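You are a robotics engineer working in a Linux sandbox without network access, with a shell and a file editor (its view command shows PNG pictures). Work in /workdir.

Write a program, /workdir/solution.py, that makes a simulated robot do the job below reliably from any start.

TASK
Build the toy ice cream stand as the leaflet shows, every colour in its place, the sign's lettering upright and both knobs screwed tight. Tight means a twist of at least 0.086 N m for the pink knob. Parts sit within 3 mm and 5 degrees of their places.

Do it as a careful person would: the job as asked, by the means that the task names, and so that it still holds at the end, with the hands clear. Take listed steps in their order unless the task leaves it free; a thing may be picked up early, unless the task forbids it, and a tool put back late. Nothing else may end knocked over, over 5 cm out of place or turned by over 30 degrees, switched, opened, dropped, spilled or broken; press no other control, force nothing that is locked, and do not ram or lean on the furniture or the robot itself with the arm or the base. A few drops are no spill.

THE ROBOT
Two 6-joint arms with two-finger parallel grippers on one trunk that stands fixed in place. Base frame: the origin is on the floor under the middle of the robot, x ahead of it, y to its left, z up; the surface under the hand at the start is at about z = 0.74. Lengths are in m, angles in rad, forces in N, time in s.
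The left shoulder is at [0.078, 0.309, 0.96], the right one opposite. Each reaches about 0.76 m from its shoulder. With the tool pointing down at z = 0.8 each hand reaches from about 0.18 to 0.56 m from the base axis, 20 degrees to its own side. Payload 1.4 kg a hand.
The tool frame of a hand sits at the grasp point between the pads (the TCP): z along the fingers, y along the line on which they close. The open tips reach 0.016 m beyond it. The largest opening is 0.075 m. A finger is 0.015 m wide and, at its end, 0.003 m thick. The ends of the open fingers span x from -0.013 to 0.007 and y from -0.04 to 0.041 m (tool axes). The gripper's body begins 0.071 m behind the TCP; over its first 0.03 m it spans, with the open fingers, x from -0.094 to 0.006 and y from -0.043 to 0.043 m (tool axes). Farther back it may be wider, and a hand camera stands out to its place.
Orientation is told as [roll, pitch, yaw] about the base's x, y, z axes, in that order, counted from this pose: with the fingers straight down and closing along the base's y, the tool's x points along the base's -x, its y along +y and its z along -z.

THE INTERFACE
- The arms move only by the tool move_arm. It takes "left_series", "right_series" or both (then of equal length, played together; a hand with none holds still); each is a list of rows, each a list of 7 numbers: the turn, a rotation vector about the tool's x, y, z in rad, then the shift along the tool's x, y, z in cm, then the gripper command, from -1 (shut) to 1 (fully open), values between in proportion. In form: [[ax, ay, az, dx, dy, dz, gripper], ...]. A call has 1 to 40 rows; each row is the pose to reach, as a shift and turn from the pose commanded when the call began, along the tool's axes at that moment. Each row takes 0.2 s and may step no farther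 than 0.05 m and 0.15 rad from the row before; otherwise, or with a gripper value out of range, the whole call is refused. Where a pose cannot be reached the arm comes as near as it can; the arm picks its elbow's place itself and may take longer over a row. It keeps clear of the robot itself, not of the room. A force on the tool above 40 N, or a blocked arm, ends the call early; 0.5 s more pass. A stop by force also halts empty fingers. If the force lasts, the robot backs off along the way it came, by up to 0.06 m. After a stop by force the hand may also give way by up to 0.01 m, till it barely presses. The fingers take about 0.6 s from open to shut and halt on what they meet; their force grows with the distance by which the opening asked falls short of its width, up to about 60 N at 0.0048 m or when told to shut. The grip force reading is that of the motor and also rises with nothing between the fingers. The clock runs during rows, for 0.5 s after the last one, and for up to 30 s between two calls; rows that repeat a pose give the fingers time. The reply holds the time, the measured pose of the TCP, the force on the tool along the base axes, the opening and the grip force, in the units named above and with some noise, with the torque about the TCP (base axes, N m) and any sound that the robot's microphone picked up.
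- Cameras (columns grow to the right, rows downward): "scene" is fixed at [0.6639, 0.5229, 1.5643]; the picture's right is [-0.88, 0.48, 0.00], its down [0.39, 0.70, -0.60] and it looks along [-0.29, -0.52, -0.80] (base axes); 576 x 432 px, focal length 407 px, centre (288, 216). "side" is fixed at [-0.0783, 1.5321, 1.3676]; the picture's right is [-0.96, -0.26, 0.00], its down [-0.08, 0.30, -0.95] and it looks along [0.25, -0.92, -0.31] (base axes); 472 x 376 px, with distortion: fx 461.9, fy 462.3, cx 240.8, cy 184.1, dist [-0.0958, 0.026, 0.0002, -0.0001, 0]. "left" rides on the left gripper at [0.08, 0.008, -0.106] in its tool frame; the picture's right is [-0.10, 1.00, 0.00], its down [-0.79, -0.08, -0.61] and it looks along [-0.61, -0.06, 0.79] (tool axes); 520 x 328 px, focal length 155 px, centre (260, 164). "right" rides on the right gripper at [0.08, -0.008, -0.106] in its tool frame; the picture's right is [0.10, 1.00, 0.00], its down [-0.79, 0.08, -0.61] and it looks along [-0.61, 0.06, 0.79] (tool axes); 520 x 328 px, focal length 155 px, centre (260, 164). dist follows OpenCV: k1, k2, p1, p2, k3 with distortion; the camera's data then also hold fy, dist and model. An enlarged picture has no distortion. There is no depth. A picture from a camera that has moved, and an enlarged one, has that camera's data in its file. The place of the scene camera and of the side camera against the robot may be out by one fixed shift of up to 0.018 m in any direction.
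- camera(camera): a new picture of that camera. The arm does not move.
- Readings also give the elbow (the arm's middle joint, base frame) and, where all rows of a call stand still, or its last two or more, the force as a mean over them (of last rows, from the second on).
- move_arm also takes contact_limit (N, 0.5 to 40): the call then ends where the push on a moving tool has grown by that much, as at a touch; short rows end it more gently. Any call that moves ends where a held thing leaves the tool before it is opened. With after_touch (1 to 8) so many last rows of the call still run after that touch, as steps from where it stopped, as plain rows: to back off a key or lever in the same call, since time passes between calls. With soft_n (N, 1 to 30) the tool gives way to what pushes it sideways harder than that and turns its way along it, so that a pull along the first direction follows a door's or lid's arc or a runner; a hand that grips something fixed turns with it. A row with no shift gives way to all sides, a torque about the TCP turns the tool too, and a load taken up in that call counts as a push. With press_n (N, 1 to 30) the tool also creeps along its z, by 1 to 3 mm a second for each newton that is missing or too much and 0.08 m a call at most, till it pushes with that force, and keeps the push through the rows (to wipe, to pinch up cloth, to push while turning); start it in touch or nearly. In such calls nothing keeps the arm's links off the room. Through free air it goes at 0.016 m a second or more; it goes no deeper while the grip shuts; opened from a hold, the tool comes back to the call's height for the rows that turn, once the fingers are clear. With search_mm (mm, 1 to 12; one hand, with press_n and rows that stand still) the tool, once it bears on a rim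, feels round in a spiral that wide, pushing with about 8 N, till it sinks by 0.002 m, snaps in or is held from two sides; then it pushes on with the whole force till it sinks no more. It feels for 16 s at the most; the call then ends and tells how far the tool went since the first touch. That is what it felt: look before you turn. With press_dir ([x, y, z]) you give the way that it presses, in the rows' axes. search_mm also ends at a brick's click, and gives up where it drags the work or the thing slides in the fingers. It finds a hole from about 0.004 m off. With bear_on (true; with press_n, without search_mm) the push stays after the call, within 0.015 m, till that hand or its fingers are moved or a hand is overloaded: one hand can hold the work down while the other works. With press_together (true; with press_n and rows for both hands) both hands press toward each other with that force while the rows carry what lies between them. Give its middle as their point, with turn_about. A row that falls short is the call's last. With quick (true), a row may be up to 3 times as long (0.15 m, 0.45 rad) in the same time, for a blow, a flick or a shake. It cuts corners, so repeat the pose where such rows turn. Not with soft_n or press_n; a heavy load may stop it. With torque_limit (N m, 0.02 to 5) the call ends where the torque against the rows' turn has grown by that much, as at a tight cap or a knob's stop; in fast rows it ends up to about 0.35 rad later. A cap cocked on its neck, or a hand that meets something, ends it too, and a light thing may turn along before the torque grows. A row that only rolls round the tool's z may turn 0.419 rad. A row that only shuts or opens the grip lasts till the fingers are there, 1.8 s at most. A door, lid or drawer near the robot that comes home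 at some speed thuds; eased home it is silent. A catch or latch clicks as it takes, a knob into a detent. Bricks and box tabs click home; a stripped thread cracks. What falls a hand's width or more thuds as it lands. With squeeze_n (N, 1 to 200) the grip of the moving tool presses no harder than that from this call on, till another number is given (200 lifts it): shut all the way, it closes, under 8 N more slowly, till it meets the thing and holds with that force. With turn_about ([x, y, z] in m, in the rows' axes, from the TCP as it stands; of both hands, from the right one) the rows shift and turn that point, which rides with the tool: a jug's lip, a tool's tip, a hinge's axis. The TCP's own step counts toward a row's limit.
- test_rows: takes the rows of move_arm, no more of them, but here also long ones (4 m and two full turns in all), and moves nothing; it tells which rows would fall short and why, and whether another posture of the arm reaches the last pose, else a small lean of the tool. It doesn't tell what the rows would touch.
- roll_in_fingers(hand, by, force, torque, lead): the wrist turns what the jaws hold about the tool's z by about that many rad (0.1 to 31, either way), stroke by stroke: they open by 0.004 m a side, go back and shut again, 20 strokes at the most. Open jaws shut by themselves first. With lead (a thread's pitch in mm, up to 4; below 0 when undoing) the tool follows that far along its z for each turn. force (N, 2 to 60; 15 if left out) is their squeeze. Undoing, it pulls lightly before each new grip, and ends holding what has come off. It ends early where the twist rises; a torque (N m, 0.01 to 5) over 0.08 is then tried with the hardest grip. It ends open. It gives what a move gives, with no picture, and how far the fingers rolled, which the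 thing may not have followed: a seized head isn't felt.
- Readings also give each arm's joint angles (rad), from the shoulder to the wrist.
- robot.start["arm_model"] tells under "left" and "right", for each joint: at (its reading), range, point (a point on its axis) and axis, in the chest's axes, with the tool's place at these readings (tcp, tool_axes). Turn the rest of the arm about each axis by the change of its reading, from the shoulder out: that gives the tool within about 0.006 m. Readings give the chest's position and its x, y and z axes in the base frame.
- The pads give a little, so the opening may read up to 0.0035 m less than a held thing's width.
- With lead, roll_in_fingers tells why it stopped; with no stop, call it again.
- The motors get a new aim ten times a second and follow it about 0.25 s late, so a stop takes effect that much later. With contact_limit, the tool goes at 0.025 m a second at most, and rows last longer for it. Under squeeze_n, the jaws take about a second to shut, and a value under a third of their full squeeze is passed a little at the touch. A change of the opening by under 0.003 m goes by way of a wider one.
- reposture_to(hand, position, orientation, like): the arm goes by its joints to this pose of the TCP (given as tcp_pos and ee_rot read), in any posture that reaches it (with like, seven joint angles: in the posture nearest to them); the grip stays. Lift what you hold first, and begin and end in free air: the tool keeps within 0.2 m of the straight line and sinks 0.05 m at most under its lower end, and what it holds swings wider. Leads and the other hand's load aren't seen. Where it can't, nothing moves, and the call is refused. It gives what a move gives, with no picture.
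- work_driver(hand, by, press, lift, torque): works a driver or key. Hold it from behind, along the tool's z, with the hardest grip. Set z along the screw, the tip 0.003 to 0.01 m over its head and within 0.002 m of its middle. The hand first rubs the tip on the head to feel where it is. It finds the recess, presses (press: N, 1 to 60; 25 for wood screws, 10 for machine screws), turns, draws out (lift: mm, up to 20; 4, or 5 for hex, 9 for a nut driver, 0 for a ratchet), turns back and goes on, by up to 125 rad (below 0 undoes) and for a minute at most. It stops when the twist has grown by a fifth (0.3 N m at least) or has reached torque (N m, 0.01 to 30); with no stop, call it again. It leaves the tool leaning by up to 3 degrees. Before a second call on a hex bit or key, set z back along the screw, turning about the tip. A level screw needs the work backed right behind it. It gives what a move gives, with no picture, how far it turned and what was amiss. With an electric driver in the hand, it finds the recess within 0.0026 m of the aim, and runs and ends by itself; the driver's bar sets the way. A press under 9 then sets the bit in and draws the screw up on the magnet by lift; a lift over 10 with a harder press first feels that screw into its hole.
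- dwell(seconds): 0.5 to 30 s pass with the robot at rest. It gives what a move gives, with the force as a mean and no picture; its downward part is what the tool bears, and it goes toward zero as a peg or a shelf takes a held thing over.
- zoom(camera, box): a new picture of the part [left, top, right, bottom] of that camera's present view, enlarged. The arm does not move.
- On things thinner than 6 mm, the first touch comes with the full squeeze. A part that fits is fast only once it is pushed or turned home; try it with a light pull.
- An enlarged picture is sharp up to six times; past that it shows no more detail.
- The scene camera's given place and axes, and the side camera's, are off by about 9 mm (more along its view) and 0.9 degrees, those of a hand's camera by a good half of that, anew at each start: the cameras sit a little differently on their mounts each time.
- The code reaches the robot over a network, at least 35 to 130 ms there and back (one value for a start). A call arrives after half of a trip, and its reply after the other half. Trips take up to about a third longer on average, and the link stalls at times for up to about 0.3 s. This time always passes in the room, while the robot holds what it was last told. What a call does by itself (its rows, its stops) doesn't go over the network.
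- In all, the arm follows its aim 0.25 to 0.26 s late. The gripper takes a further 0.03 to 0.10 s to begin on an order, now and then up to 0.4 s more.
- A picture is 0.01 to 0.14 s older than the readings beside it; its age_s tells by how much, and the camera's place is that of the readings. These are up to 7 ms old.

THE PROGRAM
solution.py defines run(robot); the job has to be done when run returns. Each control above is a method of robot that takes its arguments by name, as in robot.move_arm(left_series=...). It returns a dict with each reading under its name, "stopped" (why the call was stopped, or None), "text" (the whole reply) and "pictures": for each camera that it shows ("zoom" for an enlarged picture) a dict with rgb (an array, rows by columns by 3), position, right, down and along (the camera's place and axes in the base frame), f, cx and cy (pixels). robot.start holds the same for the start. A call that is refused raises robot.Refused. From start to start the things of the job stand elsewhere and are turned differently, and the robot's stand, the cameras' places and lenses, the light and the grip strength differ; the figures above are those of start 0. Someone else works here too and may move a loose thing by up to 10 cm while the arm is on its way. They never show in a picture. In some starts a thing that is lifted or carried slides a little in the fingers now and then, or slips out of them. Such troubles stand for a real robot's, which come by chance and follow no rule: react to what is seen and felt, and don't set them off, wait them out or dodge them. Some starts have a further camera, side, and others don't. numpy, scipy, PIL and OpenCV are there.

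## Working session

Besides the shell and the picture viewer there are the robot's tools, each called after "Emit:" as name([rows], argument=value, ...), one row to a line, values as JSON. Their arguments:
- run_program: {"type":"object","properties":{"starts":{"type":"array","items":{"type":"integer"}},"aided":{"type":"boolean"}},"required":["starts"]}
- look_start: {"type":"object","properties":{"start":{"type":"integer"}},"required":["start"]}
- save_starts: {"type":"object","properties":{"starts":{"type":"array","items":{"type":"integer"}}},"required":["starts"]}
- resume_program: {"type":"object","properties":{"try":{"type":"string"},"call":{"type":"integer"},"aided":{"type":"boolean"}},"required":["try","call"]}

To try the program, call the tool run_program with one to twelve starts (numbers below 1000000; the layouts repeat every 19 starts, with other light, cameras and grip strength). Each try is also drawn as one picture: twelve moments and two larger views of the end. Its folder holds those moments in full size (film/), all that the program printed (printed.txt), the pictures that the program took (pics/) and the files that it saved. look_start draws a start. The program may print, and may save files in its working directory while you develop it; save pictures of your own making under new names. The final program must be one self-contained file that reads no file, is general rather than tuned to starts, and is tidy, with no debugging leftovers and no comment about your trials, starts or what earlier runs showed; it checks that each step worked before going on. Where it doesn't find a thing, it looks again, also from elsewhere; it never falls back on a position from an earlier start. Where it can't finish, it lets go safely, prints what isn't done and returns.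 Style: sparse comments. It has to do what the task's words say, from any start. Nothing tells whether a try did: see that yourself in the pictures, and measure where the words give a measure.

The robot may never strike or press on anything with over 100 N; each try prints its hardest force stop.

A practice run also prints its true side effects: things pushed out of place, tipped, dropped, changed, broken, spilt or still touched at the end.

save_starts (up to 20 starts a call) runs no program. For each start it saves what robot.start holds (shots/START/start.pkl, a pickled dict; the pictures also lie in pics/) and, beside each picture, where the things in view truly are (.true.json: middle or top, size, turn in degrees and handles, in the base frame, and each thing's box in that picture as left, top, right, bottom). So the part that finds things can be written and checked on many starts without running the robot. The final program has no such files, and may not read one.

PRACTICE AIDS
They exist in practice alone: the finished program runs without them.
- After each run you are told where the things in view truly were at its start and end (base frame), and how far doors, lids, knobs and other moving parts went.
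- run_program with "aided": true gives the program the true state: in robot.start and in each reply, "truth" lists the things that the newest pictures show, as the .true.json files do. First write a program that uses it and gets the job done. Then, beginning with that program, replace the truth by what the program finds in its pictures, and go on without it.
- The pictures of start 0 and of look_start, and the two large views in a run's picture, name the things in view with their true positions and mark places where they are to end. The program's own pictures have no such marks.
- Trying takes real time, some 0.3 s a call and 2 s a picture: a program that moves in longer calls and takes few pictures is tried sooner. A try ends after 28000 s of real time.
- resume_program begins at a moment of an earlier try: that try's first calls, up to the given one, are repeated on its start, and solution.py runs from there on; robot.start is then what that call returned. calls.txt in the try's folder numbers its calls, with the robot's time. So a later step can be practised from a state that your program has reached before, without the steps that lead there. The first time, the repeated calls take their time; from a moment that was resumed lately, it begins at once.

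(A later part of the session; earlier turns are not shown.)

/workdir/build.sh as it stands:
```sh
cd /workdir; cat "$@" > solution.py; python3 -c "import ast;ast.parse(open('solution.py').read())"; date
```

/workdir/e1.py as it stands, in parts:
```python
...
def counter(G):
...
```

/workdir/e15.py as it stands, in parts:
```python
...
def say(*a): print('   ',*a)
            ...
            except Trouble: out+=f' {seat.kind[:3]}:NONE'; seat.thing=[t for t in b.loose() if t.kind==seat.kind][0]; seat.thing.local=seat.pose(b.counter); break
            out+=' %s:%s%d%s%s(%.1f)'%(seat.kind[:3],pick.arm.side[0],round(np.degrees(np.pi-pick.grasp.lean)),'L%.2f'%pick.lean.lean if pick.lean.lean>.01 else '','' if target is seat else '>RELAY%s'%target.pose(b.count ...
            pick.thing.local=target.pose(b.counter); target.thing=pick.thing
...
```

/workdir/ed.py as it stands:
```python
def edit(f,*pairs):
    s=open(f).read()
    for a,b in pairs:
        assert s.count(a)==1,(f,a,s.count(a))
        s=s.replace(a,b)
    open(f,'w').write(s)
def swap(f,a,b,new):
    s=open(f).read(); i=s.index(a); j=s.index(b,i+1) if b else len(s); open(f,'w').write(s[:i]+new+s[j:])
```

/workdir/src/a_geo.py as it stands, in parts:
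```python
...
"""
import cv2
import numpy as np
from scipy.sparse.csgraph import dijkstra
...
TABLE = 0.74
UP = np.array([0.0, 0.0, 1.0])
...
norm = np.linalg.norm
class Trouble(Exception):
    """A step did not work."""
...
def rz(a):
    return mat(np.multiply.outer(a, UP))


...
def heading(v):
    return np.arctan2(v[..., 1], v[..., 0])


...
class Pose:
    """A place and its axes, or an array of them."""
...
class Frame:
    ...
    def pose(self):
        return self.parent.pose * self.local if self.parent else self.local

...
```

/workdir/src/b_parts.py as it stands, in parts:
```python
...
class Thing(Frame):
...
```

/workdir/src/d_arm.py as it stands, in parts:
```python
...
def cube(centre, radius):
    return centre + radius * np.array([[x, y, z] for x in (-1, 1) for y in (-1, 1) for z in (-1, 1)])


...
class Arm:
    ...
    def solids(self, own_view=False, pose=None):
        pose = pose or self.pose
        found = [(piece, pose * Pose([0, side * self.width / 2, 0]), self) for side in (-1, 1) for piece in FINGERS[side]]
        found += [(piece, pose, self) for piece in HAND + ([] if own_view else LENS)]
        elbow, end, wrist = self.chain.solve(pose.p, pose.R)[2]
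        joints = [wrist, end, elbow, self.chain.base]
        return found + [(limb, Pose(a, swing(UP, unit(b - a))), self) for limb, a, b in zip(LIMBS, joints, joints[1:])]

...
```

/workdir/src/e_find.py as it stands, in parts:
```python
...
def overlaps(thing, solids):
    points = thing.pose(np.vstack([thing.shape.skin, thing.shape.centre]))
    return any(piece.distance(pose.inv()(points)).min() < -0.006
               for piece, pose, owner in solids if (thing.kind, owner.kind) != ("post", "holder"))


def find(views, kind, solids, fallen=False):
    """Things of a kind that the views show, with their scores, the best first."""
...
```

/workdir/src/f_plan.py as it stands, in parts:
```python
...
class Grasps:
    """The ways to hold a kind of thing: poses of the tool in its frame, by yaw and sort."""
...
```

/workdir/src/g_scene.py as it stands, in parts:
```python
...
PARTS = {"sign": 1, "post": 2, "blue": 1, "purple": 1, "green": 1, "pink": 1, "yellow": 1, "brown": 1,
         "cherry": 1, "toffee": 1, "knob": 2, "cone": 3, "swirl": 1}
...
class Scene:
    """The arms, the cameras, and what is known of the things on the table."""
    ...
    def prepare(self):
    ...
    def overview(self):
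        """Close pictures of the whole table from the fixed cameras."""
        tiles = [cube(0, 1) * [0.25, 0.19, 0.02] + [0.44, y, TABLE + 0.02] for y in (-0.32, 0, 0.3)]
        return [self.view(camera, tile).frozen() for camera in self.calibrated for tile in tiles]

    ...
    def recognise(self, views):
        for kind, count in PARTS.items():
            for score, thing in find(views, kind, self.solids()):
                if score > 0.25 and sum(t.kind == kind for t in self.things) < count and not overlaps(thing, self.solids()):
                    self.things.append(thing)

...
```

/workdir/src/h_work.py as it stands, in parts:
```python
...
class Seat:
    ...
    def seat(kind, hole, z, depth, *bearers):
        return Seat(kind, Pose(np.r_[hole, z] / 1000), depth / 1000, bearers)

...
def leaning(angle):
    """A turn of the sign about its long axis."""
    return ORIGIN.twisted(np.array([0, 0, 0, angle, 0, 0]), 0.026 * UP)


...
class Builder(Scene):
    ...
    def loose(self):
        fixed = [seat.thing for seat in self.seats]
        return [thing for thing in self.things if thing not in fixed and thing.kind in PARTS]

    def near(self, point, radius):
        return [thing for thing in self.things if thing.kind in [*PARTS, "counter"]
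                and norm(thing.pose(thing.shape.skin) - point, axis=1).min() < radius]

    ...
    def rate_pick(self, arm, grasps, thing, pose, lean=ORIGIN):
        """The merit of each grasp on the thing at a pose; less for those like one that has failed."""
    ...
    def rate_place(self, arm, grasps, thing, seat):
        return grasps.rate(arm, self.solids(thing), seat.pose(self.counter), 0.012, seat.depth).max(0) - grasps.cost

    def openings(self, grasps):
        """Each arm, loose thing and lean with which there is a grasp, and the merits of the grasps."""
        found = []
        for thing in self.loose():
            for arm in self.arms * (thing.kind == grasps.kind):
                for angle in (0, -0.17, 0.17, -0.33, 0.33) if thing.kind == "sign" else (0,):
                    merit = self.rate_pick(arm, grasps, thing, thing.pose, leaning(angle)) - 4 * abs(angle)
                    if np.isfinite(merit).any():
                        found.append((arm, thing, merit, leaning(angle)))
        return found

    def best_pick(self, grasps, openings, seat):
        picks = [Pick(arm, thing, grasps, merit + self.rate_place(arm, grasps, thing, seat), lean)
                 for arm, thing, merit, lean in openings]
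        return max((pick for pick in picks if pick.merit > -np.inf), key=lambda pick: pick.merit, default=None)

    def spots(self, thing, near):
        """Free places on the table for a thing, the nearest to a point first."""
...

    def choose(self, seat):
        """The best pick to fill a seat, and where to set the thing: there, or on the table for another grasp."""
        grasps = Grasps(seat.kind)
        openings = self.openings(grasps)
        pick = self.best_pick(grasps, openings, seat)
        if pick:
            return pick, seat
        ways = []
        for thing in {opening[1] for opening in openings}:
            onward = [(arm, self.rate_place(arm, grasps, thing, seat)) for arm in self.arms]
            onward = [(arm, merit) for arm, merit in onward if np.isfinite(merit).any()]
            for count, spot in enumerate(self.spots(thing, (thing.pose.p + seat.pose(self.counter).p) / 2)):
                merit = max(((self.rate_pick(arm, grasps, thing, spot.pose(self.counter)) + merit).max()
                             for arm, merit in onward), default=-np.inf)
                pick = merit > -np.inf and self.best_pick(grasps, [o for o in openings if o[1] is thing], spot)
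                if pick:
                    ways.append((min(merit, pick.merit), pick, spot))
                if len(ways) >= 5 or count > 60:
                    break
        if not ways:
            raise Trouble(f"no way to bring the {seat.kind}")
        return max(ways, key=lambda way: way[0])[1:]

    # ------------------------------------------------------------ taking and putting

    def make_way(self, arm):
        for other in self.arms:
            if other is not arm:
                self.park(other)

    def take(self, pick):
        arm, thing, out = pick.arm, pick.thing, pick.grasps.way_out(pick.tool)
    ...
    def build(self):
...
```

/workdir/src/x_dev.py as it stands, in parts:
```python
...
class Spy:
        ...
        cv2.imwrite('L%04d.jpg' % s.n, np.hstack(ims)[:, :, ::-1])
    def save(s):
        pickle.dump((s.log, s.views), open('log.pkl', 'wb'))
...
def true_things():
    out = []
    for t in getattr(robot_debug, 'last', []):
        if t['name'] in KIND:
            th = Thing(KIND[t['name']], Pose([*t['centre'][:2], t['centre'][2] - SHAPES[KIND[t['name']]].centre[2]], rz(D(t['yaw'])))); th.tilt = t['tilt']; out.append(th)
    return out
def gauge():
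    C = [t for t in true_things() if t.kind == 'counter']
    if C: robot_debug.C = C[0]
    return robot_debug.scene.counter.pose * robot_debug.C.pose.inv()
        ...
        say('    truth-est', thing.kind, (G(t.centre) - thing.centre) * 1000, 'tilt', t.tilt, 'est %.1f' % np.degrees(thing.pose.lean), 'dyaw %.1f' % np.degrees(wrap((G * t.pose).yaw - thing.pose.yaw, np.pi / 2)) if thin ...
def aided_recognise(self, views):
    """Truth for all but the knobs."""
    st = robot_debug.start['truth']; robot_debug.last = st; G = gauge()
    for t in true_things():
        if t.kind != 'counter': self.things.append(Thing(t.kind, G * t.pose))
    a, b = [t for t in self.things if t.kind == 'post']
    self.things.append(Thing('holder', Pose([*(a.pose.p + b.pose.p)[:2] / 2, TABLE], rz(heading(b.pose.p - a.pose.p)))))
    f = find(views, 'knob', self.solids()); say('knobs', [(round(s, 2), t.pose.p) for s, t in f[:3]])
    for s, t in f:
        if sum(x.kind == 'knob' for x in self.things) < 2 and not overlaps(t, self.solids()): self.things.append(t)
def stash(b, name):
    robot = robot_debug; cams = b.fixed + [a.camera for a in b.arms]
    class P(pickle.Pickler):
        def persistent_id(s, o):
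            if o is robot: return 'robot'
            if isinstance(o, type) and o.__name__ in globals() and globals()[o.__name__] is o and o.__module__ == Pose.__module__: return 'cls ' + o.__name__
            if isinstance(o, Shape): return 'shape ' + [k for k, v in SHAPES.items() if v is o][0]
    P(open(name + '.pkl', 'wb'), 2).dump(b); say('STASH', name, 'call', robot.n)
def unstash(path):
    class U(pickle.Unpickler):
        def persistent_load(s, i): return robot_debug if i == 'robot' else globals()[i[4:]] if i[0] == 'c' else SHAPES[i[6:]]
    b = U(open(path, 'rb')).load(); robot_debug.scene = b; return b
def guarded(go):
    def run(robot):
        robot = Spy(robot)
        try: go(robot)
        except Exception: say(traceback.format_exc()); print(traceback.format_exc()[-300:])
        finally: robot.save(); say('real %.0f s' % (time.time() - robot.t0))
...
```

View /workdir/v/a.png

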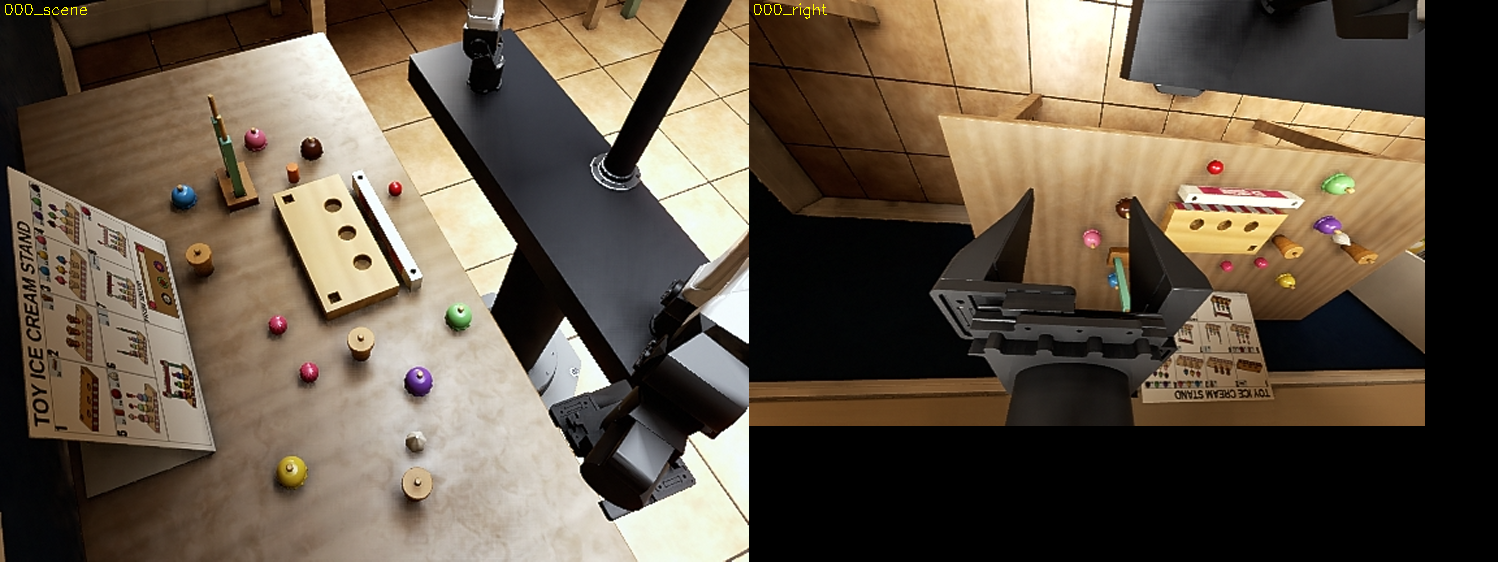

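```bash
cd /workdir && python3 - <<'E'
from ed import edit,swap
swap('src/h_work.py','    def openings(self','    def best_pick(','''    def openings(self, grasps, things):
        """Each arm, thing and lean with which there is a grasp, and the merits of the grasps."""
        found = []
        for thing in things:
            for arm in self.arms:
                for angle in (0, -0.17, 0.17, -0.26, 0.26, -0.34, 0.34) if thing.kind == "sign" else (0,):
                    merit = self.rate_pick(arm, grasps, thing, thing.pose, leaning(angle)) - 4 * abs(angle)
                    if np.isfinite(merit).any():
                        found.append((arm, thing, merit, leaning(angle)))
        return found

''')
swap('src/h_work.py','    def choose(self','    # ------------------------------------------------------------ taking','''    def relays(self, grasps, thing, seat):
        """Ways to set a thing on the table from where another grasp brings it to its seat."""
        openings = self.openings(grasps, [thing])
        onward = [(arm, self.rate_place(arm, grasps, thing, seat)) for arm in self.arms]
        for spot in islice(self.spots(thing, (thing.pose.p + seat.pose(self.counter).p) / 2), 60 * bool(openings)):
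            merit = max((self.rate_pick(arm, grasps, thing, spot.pose(self.counter)) + m).max() for arm, m in onward)
            pick = merit > -np.inf and self.best_pick(grasps, openings, spot)
            if pick:
                yield min(merit, pick.merit), pick, spot

    def clearings(self, grasps, thing):
        """Ways to set aside a loose thing that bars every grasp on this one."""
        everything = self.things
        barring = [other for other in self.near(thing.centre, 0.2) if other in self.loose() and other is not thing]
        for other in list(barring):
            self.things = [t for t in everything if t not in barring or t is other]
            if self.openings(grasps, [thing]):
                barring.remove(other)
        self.things = everything
        for other in barring:
            grips = Grasps(other.kind)
            openings = self.openings(grips, [other])
            for spot in islice(self.spots(other, self.counter.pose.p * [0.8, 0, 1] + other.pose.p * [0, 1, 0]), 40):
                away = norm(spot.pose(self.counter).p - thing.pose.p) > 0.22
                pick = away and self.best_pick(grips, openings, spot)
                if pick:
                    yield pick.merit, pick, spot

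    def choose(self, seat):
        """The best pick toward filling a seat, and where to set that thing."""
        grasps, things = Grasps(seat.kind), [thing for thing in self.loose() if thing.kind == seat.kind]
        pick = self.best_pick(grasps, self.openings(grasps, things), seat)
        if pick:
            return pick, seat
        ways = [way for thing in things for way in islice(self.relays(grasps, thing, seat), 5)] \\
            or [way for thing in things for way in islice(self.clearings(grasps, thing), 5)]
        if not ways:
            raise Trouble(f"no way to bring the {seat.kind}")
        return max(ways, key=lambda way: way[0])[1:]

''')
edit('src/a_geo.py',('import cv2\n','from itertools import islice\n\nimport cv2\n'))
edit('e15.py',("(seat.kind[:3],pick.arm","(pick.thing.kind[:3],pick.arm"))
swap('src/x_dev.py','def aided_recognise','def stash(','''def aided_recognise(self, views):
    """Truth for all but the knobs."""
    first = len(self.things) == 1
    if first:
        seen = {(t['name'], *t['centre']): t for t in robot_debug.start['truth']}
        for d in robot_debug.views: seen.update({(t['name'], *t['centre']): t for t in d['truth']})
        robot_debug.last = list(seen.values())
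    else: robot_debug.camera(camera='scene')
    G = gauge(); T = true_things()
    for t in T:
        if t.kind == 'counter': continue
        if any(x.kind == t.kind and norm(G(t.centre) - x.centre) < 0.012 for x in self.things): continue
        if t.tilt > 8: say('FALLEN', t.kind, t.centre, t.tilt); raise SystemError('fallen')
        if sum(x.kind == t.kind for x in self.things) >= PARTS[t.kind]:
            old = [x for x in self.loose() if x.kind == t.kind and not any(u.kind == t.kind and norm(G(u.centre) - x.centre) < 0.012 for u in T)]
            if not old: continue
            self.things.remove(old[0])
        self.things.append(Thing(t.kind, G * t.pose))
        if not first: say('refound', t.kind, t.centre)
    if first:
        a, b = [t for t in self.things if t.kind == 'post']
        self.things.append(Thing('holder', Pose([*(a.pose.p + b.pose.p)[:2] / 2, TABLE], rz(heading(b.pose.p - a.pose.p)))))
    if sum(x.kind == 'knob' for x in self.things) < 2:
        f = find(views, 'knob', self.solids()); say('knobs', [(round(s, 2), t.pose.p) for s, t in f[:3]])
        for s, t in f:
            if sum(x.kind == 'knob' for x in self.things) < 2 and not overlaps(t, self.solids()): self.things.append(t)
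''')
edit('src/x_dev.py',("    def save(s):","""    def mark(s, b):
        s.nd += 1; stash(b, 'm%02d' % s.nd); s.save()
    def save(s):"""))
E
cat > exp.py <<'E'
Scene.recognise=aided_recognise
Scene.review=lambda self: self.recognise(self.overview())
@guarded
def run(robot):
    b=Builder(robot); b.prepare(); robot.mark(b); b.build()
    print('left:', [s.kind for s in b.seats if not s.done])
    for c in b.fixed: c.take(cube(b.counter.pose.p+0.12*UP,0.16))
E
timeout 500 python3 e15.py 12 0; bash build.sh src/[a-w]_*.py src/x_dev.py exp.py
```

```text
12:  con:l20(4.8) con:l25(4.6) con:r45(3.8) pin:r20(4.2) yel:l35(3.6) pos:r30>RELAY[ 0.31 -0.36](3.8) blu:r40(3.2) bro:r20(4.2) gre:r20(4.2) pur:r35(3.6) swi:l20(2.5) che:r15(3.1) tof:r20(4.7) pos:r30(4.4) pos:r30(4.4) sig:r45L0.17(1.3) knob:l45/105 knob:r35/135 56s
0:  con:l20(4.8) con:l20(4.8) con:r20(4.8) pin:r20(4.2) yel:l20(4.2) blu:l25(4.0) bro:r5(3.4) gre:l20(4.2) pur:l20(4.2) swi:l10(2.6) che:r15(3.1) tof:r20(4.7) pos:r35(4.3) pos:r30(4.4) sig:l25L0.26(2.4) knob:l20/150 knob:r20/150 60s
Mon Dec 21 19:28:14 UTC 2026
```

```bash
cd /workdir && wc -l src/*.py exp.py solution.py && cat exp.py && cat build.sh && cat src/h_work.py
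```

```text
   143 src/a_geo.py
   167 src/b_parts.py
   218 src/c_view.py
   244 src/d_arm.py
   116 src/e_find.py
   147 src/f_plan.py
   204 src/g_scene.py
   433 src/h_work.py
   105 src/x_dev.py
     7 exp.py
  1784 solution.py
  3568 total
Scene.recognise=aided_recognise
Scene.review=lambda self: self.recognise(self.overview())
@guarded
def run(robot):
    b=Builder(robot); b.prepare(); robot.mark(b); b.build()
    print('left:', [s.kind for s in b.seats if not s.done])
    for c in b.fixed: c.take(cube(b.counter.pose.p+0.12*UP,0.16))
cd /workdir; cat "$@" > solution.py; python3 -c "import ast;ast.parse(open('solution.py').read())"; date


# ---------------------------------------------------------------- the work

SQUEEZE = 50
PITCH, THREAD, TWIST = 0.0015, 0.009, 0.2


class Seat:
    """A place on or beside the counter: where a part goes, how deep it slides in, and the seats that bear it."""

    def __init__(self, kind, local, depth=0.0, bearers=()):
        self.kind, self.local, self.depth, self.bearers = kind, local, depth, bearers
        self.thing, self.done = None, False

    def pose(self, counter):
        """Right over what bears it, as that truly stands."""
        pose = counter.pose * self.local
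        if not self.bearers:
            return pose
        tips = np.array([seat.thing.pose(seat.thing.shape.height * UP) for seat in self.bearers])
        turn = rz(heading(tips[1] - tips[0])) if len(tips) > 1 else pose.R
        return Pose([*tips.mean(0)[:2], pose.p[2]], turn)


def leaflet():
    """The seats in the order of the leaflet's steps. A knob's seat is where its thread begins."""
    def seat(kind, hole, z, depth, *bearers):
        return Seat(kind, Pose(np.r_[hole, z] / 1000), depth / 1000, bearers)

    seats = [seat("cone", hole, 18, 18) for hole in ROUND_HOLES]
    for z, row in ((74, "pink yellow blue"), (108, "brown green purple"), (142, "swirl cherry toffee")):
        seats += [seat(kind, hole, z, 11, below) for kind, hole, below in zip(row.split(), ROUND_HOLES, seats[-3:])]
    posts = [seat("post", hole, 18, 18) for hole in SQUARE_HOLES]
    sign = seat("sign", np.mean(SQUARE_HOLES, 0), 178, 52, *posts)
    return seats + posts + [sign] + [seat("knob", hole, 227, 3, post) for hole, post in zip(SQUARE_HOLES, posts)]


def leaning(angle):
    """A turn of the sign about its long axis."""
    return ORIGIN.twisted(np.array([0, 0, 0, angle, 0, 0]), 0.026 * UP)


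def longest_run(free):
    """The length and the last index of the longest run round a ring."""
    best, length = (0, 0), 0
    for k in range(2 * len(free)):
        length = (length + 1) * free[k % len(free)]
        best = max(best, (length, k))
    return best


class Pick:
    """A way to take a thing. The hand may come in leaning; the thing then turns to it as the fingers shut."""

    def __init__(self, arm, thing, grasps, merit, lean):
        k = np.unravel_index(merit.argmax(), merit.shape)
        self.arm, self.thing, self.grasps, self.lean = arm, thing, grasps, lean
        self.merit, self.grasp, self.width = merit[k], grasps.poses[k], grasps.width[k[1]]

    @property
    def tool(self):
        return self.thing.pose * self.lean * self.grasp


class Builder(Scene):
    def __init__(self, robot):
        super().__init__(robot)
        self.seats, self.tried = leaflet(), []
        self.sign_seat = next(seat for seat in self.seats if seat.kind == "sign")

    def loose(self):
        fixed = [seat.thing for seat in self.seats]
        return [thing for thing in self.things if thing not in fixed and thing.kind in PARTS]

    def near(self, point, radius):
        return [thing for thing in self.things if thing.kind in [*PARTS, "counter"]
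                and norm(thing.pose(thing.shape.skin) - point, axis=1).min() < radius]

    # ------------------------------------------------------------ choosing

    def rate_pick(self, arm, grasps, thing, pose, lean=ORIGIN):
        """The merit of each grasp on the thing at a pose; less for those like one that has failed."""
        solids = self.solids(thing) + Thing(thing.kind, pose).solids()
        merit = grasps.rate(arm, solids, pose * lean, grasps.slack, 0.016 * (thing.kind == "post"))
        tools = pose * lean * grasps.poses
        for failed in self.tried:
            if failed.arm is arm:
                apart = norm(tools.R - failed.tool.R, axis=(2, 3)) / 0.5 + norm(tools.p - failed.tool.p, axis=2) / 0.05
                merit -= 1.5 * np.exp(-apart ** 2)
        return merit

    def rate_place(self, arm, grasps, thing, seat):
        return grasps.rate(arm, self.solids(thing), seat.pose(self.counter), 0.012, seat.depth).max(0) - grasps.cost

    def openings(self, grasps, things):
        """Each arm, thing and lean with which there is a grasp, and the merits of the grasps."""
        found = []
        for thing in things:
            for arm in self.arms:
                for angle in (0, -0.17, 0.17, -0.26, 0.26, -0.34, 0.34) if thing.kind == "sign" else (0,):
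                    merit = self.rate_pick(arm, grasps, thing, thing.pose, leaning(angle)) - 4 * abs(angle)
                    if np.isfinite(merit).any():
                        found.append((arm, thing, merit, leaning(angle)))
        return found

    def best_pick(self, grasps, openings, seat):
        picks = [Pick(arm, thing, grasps, merit + self.rate_place(arm, grasps, thing, seat), lean)
                 for arm, thing, merit, lean in openings]
        return max((pick for pick in picks if pick.merit > -np.inf), key=lambda pick: pick.merit, default=None)

    def spots(self, thing, near):
        """Free places on the table for a thing, the nearest to a point first."""
        yaws = np.arange(6) * np.pi / 6 if thing.kind == "sign" else [0.0]
        poses = stack([Pose([x, y, TABLE], rz(yaw)) for x in np.arange(0.25, 0.56, 0.03)
                       for y in np.arange(-0.36, 0.37, 0.03) for yaw in yaws])
        skins, room = poses(thing.shape.skin), np.full(len(poses.p), 0.06)
        least_room(skins, 0.0, self.solids(thing), room)
        free = (room > 0.022) & (skins[..., 0].min(1) > 0.21)
        order = np.argsort((norm(poses.p - near, axis=1) - 3 * room)[free])
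        chosen = []
        for pose in poses[free][order]:
            if not any(norm(pose.minus(other) * [1, 1, 1, 0, 0, 0.1]) < 0.05 for other in chosen):
                chosen.append(pose)
                yield Seat(thing.kind, self.counter.pose.inv() * pose)

    def relays(self, grasps, thing, seat):
        """Ways to set a thing on the table from where another grasp brings it to its seat."""
        openings = self.openings(grasps, [thing])
        onward = [(arm, self.rate_place(arm, grasps, thing, seat)) for arm in self.arms]
        for spot in islice(self.spots(thing, (thing.pose.p + seat.pose(self.counter).p) / 2), 60 * bool(openings)):
            merit = max((self.rate_pick(arm, grasps, thing, spot.pose(self.counter)) + m).max() for arm, m in onward)
            pick = merit > -np.inf and self.best_pick(grasps, openings, spot)
            if pick:
                yield min(merit, pick.merit), pick, spot

    def clearings(self, grasps, thing):
        """Ways to set aside a loose thing that bars every grasp on this one."""
        everything = self.things
        barring = [other for other in self.near(thing.centre, 0.2) if other in self.loose() and other is not thing]
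        for other in list(barring):
            self.things = [t for t in everything if t not in barring or t is other]
            if self.openings(grasps, [thing]):
                barring.remove(other)
        self.things = everything
        for other in barring:
            grips = Grasps(other.kind)
            openings = self.openings(grips, [other])
            for spot in islice(self.spots(other, self.counter.pose.p * [0.8, 0, 1] + other.pose.p * [0, 1, 0]), 40):
                away = norm(spot.pose(self.counter).p - thing.pose.p) > 0.22
                pick = away and self.best_pick(grips, openings, spot)
                if pick:
                    yield pick.merit, pick, spot

    def choose(self, seat):
        """The best pick toward filling a seat, and where to set that thing."""
        grasps, things = Grasps(seat.kind), [thing for thing in self.loose() if thing.kind == seat.kind]
        pick = self.best_pick(grasps, self.openings(grasps, things), seat)
        if pick:
            return pick, seat
        ways = [way for thing in things for way in islice(self.relays(grasps, thing, seat), 5)] \
            or [way for thing in things for way in islice(self.clearings(grasps, thing), 5)]
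        if not ways:
            raise Trouble(f"no way to bring the {seat.kind}")
        return max(ways, key=lambda way: way[0])[1:]

    # ------------------------------------------------------------ taking and putting

    def make_way(self, arm):
        for other in self.arms:
            if other is not arm:
                self.park(other)

    def take(self, pick):
        arm, thing, out = pick.arm, pick.thing, pick.grasps.way_out(pick.tool)
        self.make_way(arm)
        arm.opening = min(pick.width + pick.grasps.slack, 0.075)
        self.travel(arm, pick.tool.shifted(0.05 * out))
        for gap in (0.022, 0.0):
            around = self.near(thing.centre, 0.08)
            for other in set(around) & set(self.loose()):
                other.loosen(0.003, 0.0003, 0.003, 0.02)
            if self.look(arm, cube(arm.pose.p - 0.03 * out, 0.04), around, fixed_too=gap > 0)[thing] < 0.4:
                self.things.remove(thing)
                raise Trouble(f"the {thing.kind} is not where it was")
            arm.learn(lasting=False)
            check(thing)  #dbg
            goal = pick.tool.shifted(gap * out)
            arm.advance(goal.shifted(0.016 * out), goal)
            if norm(arm.pose.p - goal.p) > 0.008:
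                raise Trouble(f"the fingers did not get to the {thing.kind}")
        local = arm.pose.inv() * thing.pose * pick.lean
        say("  at grasp", arm.pose.minus(pick.tool) * 1000)  #dbg
        arm.open_to(0, squeeze_n=SQUEEZE)
        say("  width", arm.width, pick.width)  #dbg
        if abs(arm.width - pick.width + 0.001) > 0.006:
            raise Trouble(f"the fingers missed the {thing.kind}")
        local.p[1] -= local(pick.grasp(PAD))[1]
        arm.held, thing.local, thing.parent = thing, local, arm.hand
        arm.nudge(0.035 * (UP if thing.kind == "post" else out))

    def hover_look(self, arm, seat, slid, wide=False):
        """Measures the held thing, which may have slid by so many millimetres, against its seat."""
        thing, pose = arm.held, seat.pose(self.counter)
        things = [thing] + [other for other in self.near(pose.p, 0.13) if other not in self.loose()]
        local = thing.local
        for slid in (slid, 5, 12):
            thing.local, thing.cov = local, spread(*[0.001 * slid] * 3, *[0.015 * slid] * 3)
            for other in set(things) - {thing, self.counter}:
                other.loosen(0.0004, 0.0003, 0.003, 0.005)
            points = np.vstack([thing.pose(thing.shape.skin), cube(pose.p + seat.depth * UP, 0.025 + 0.002 * slid)])
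            found = self.look(arm, points, things, wide=wide)
            if found[thing] > 0.45:
                arm.learn(lasting=found.get(self.counter, 0) > 0.6)
                check(thing)  #dbg
                return
            arm.set_reading(arm.read)
        thing.local = local
        raise Trouble(f"the {thing.kind} does not show in the fingers")

    def rate_turns(self, arm, seat):
        """The ways round in which the held thing fits a seat, and their merits."""
        yaws = Grasps(seat.kind).yaws
        turns = Pose(np.zeros((len(yaws), 3)), rz(yaws))
        tools = seat.pose(self.counter) * turns * arm.held.local.inv()
        space = Space(arm, self.obstacles(arm), arm.width + 0.012)
        return turns, space.merit(tools, [0 * UP, seat.depth * UP, (seat.depth + 0.02) * UP], 0.0)

    def place(self, arm, seat):
        """Sets the held thing into a seat, and still holds it."""
        thing, depth, turn = arm.held, seat.depth, None

        def over(height):
            return seat.pose(self.counter).raised(height) * turns[turn] * thing.local.inv()

        for attempt in range(9):
            turns, merit = self.rate_turns(arm, seat)
            if merit.max() == -np.inf:
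                raise Trouble(f"no way to set the {thing.kind} as it is held")
            if turn is None or merit[turn] == -np.inf or norm(over(depth + 0.024).minus(arm.pose)[3:]) > 0.08:
                turn = merit.argmax()
                self.travel(arm, over(depth + 0.024))
                self.hover_look(arm, seat, 3, wide=True)
                continue
            aside = 0.0013 * (attempt > 2) * rz(2.5 * attempt)[0]
            arm.advance(over(depth + 0.018).shifted(aside), over(depth + 0.008).shifted(aside))
            self.hover_look(arm, seat, 1)
            say("  aim", thing.pose.minus(seat.pose(self.counter) * turns[turn]) * 1000)  #dbg
            if norm(over(depth + 0.008).minus(arm.pose) * [1, 1, 0.5, 0.1, 0.1, 0.1]) > 0.007:
                continue
            arm.advance(over(depth + 0.005).shifted(aside), over(max(depth - 0.013, -0.005)).shifted(aside), step=0.004)
            height = thing.pose.p[2] - seat.pose(self.counter).p[2]
            say("  down", thing.pose.minus(seat.pose(self.counter) * turns[turn]) * 1000, arm.force)  #dbg
            check(thing)  #dbg
            if self.on_thread(arm, seat) if seat.kind == "knob" and depth else height < max(depth - 0.006, 0.003):
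                if depth > 0.005:
                    arm.nudge(-(height + 0.004) * UP, step=0.005)
                say("  home", thing.pose.minus(seat.pose(self.counter) * turns[turn]) * 1000, arm.force)  #dbg
                return
            arm.nudge(0.037 * UP)
        raise Trouble(f"the {thing.kind} does not go in")

    def release(self, arm, seat):
        """Lets go, draws back, and checks that the thing sits in its seat."""
        thing, pose, arm.held = arm.held, seat.pose(self.counter), None
        turn = thing.pose.yaw + wrap(pose.yaw - thing.pose.yaw, np.pi / 2)
        thing.put(Pose(pose.p if seat.depth else [*thing.pose.p[:2], TABLE], rz(turn)), None, self.counter)
        arm.open_to(arm.width + 0.013)
        arm.nudge(0.045 * Grasps(thing.kind).way_out(arm.pose), step=0.015)
        expected = thing.local
        around = [other for other in self.near(pose.p, 0.1) if other not in self.loose()]
        for doubt in (1, 4):
            thing.local = expected
            thing.loosen(0.001 * doubt, 0.002 * doubt, 0.01 * doubt, 0.02 * doubt)
            points = np.vstack([thing.pose(thing.shape.skin), cube(pose.p, 0.03)])
            found = self.look(arm, points, [thing] + around)[thing]
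            arm.set_reading(arm.read)
            say("  confirm", thing.pose.minus(pose) * 1000)  #dbg
            check(thing)  #dbg
            if found > 0.4:
                break
        else:
            self.things.remove(thing)
            raise Trouble(f"the {thing.kind} did not stay where it was set")
        if seat.depth and (norm(thing.pose.p - pose.p) > 0.003 or thing.pose.lean > 0.07):
            raise Trouble(f"the {thing.kind} does not sit right")
        seat.thing = thing

    def fill(self, seat):
        pick, target = self.choose(seat)
        say("choose", seat.kind, pick.arm.side, "%.1f" % pick.merit, "tilt %.0f" % np.degrees(np.pi - pick.grasp.lean), "grip", pick.grasp(PAD) * 1000, "lean %.2f" % pick.lean.lean, "RELAY" * (target is not seat), target.pose(self.counter).p)  #dbg
        self.tried.append(pick)
        self.take(pick)
        self.place(pick.arm, target)
        self.release(pick.arm, target)
        self.tried.pop()
        seat.done = target is seat and seat.kind != "knob"

    # ------------------------------------------------------------ the knobs

    def knob_gap(self, arm, knob):
        """How far a knob is from the sign's top. The posts have play, so the sign may have gone along."""
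        sign = self.sign_seat.thing
        rest = sign.local
        sign.loosen(0.0015, 0.002, 0.015, 0.008)
        knob.loosen(0.002, 0.002, 0.02, 0.02)
        found = self.look(arm, cube(knob.pose.p, 0.035), [knob, sign])
        gap = sign.pose.inv()(knob.pose.p)[2] - sign.shape.height
        sign.local, sign.cov = rest, None
        arm.set_reading(arm.read)
        say("  gap %.1f" % (1000 * gap))  #dbg
        if found[knob] < 0.3:
            raise Trouble("the knob does not show")
        return gap

    def on_thread(self, arm, seat):
        """Whether the held knob has taken its thread. If so, a light pull lifts the post along."""
        if self.knob_gap(arm, arm.held) < THREAD + 0.0015:
            return True
        arm.nudge(0.015 * UP, step=0.004)
        taken = self.knob_gap(arm, arm.held) < THREAD + 0.003
        arm.nudge(-0.015 * UP, step=0.004)
        return taken

    def choose_stroke(self, seat):
        """The arm, the grasp and the range of yaws that give the longest stroke round a knob."""
        grasps, axis, strokes = Grasps("knob"), Pose(seat.pose(self.counter).p), []
        tools, step = axis * grasps.poses, grasps.yaws[1]
        for arm in self.arms:
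            space = Space(arm, self.solids(seat.thing), 0.047)
            everywhere = np.full(tools.p.shape[:2], True)
            merit = space.merit(tools[everywhere], [(-THREAD - 0.001) * UP, 0.006 * UP], 0.001).reshape(everywhere.shape)
            for sort, free in enumerate(np.isfinite(merit).T):
                length, last = longest_run(free)
                span, middle = min(length - 2, 20) * step, (last - (length - 1) / 2) * step
                strokes.append((span - 0.4 * grasps.cost[sort] + 0.01 * length, span, arm, grasps.poses[0, sort], middle))
        _, span, arm, grasp, middle = max(strokes, key=lambda stroke: stroke[0])
        if span < 0.3:
            raise Trouble("no way to turn the knob")
        say("stroke", arm.side, "tilt %.0f" % np.degrees(np.pi - grasp.lean), grasp(PAD) * 1000, "span %.0f" % np.degrees(span))  #dbg
        return arm, grasp, middle + span / 2, middle - span / 2

    def tighten(self, seat):
        """Turns a knob clockwise, stroke by stroke, till it is down and the twist has stopped two strokes."""
        knob, (arm, grasp, first, last) = seat.thing, self.choose_stroke(seat)
        home, middle = seat.pose(self.counter).p - THREAD * UP, (first + last) / 2
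        gap, stops = knob.pose.p[2] - home[2], 0

        def at(yaw, height):
            return Pose(home + height * UP, rz(yaw)) * grasp

        def yaw_now():
            return middle + wrap((arm.pose * grasp.inv()).yaw - middle)

        def arc(yaw, height, step=0.135):
            return [at(a, height) for a in np.linspace(yaw_now(), yaw, int(abs(yaw - yaw_now()) / step) + 2)[1:]]

        def measure():
            knob.put(Pose(home + gap * UP), None, self.counter)
            return np.clip(self.knob_gap(arm, knob), 0, THREAD + 0.003)

        self.make_way(arm)
        arm.opening = 0.047
        self.travel(arm, at(middle, gap + 0.025))
        self.look(arm, cube(knob.centre, 0.04), [thing for thing in self.near(home, 0.05)], wide=True)
        arm.learn(lasting=False)
        arm.move(at(middle, gap + 0.001), step=0.01)
        for count in range(int(THREAD / PITCH * 2 * np.pi / (first - last) * 1.5) + 6):
            if count % 5 == 0 or stops:
                gap = measure()
            if stops and gap > 0.002:
                stops = 0
            arm.arrive(*arc(first, gap + 0.001), turn=0.145)
            arm.open_to(0, squeeze_n=SQUEEZE)
            if abs(arm.width - 0.029) > 0.004:
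                raise Trouble("the fingers missed the knob")
            way = arc(last, gap - 0.003 * (gap > THREAD - 0.001), 0.135 if gap > 0.0012 else 0.07)
            stopped = arm.move(*way, turn=0.145, rest=1, torque_limit=TWIST)
            turned = first - yaw_now()
            say("  turned %.2f" % turned, stopped, "gap %.1f" % (1000 * gap), "w %.4f" % arm.width, (arm.pose * grasp.inv()).minus(Pose(home + gap * UP, rz(yaw_now()))) * 1000, arm.torque)  #dbg
            gap, stops = max(gap - PITCH * turned / (2 * np.pi), 0), stops + 1 if stopped else 0
            arm.open_to(0.047)
            if stops > 1 and turned < 0.4:
                break
        else:
            raise Trouble("the knob does not get tight")
        arm.arrive(*arc(middle, 0.001), at(middle, 0.03), turn=0.145)
        if measure() > 0.002:
            raise Trouble("the knob is stuck above the sign")
        seat.done = True

    # ------------------------------------------------------------ the whole job

    def set_down(self, arm):
        """Stands the held thing on a free place of the table."""
        for spot in self.spots(arm.held, np.array([0.33, arm.chain.base[1] / 3, TABLE])):
            if self.rate_turns(arm, spot)[1].max() > 1:
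                self.place(arm, spot)
                return self.release(arm, spot)
        raise Trouble(f"no place to set the {arm.held.kind} down")

    def clear_hands(self):
        for arm in sorted(self.arms, key=lambda arm: -norm(arm.pose.p - arm.parking.p)):
            if arm.held and arm.width < 0.005:
                self.things.remove(arm.held)
                arm.held = None
            if arm.held:
                self.set_down(arm)
            elif arm.opening == 0 and arm.width > 0.005:
                arm.open_to(arm.width + 0.013)
            self.park(arm)

    def build(self):
        troubles, upset = 0, False
        while troubles < 14:
            try:
                if upset:
                    self.clear_hands()
                    self.review()
                    upset = False
                seat = next((seat for seat in self.seats if not seat.done), None)
                if seat is None:
                    return self.clear_hands()
                if seat.thing:
                    self.tighten(seat)
                else:
                    self.fill(seat)
                robot_debug.mark(self)  #dbg
            except Trouble as trouble:
                print("Trying again:", trouble)
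                say("TROUBLE", trouble)  #dbg
                troubles, upset = troubles + 1, True
        self.clear_hands()
```

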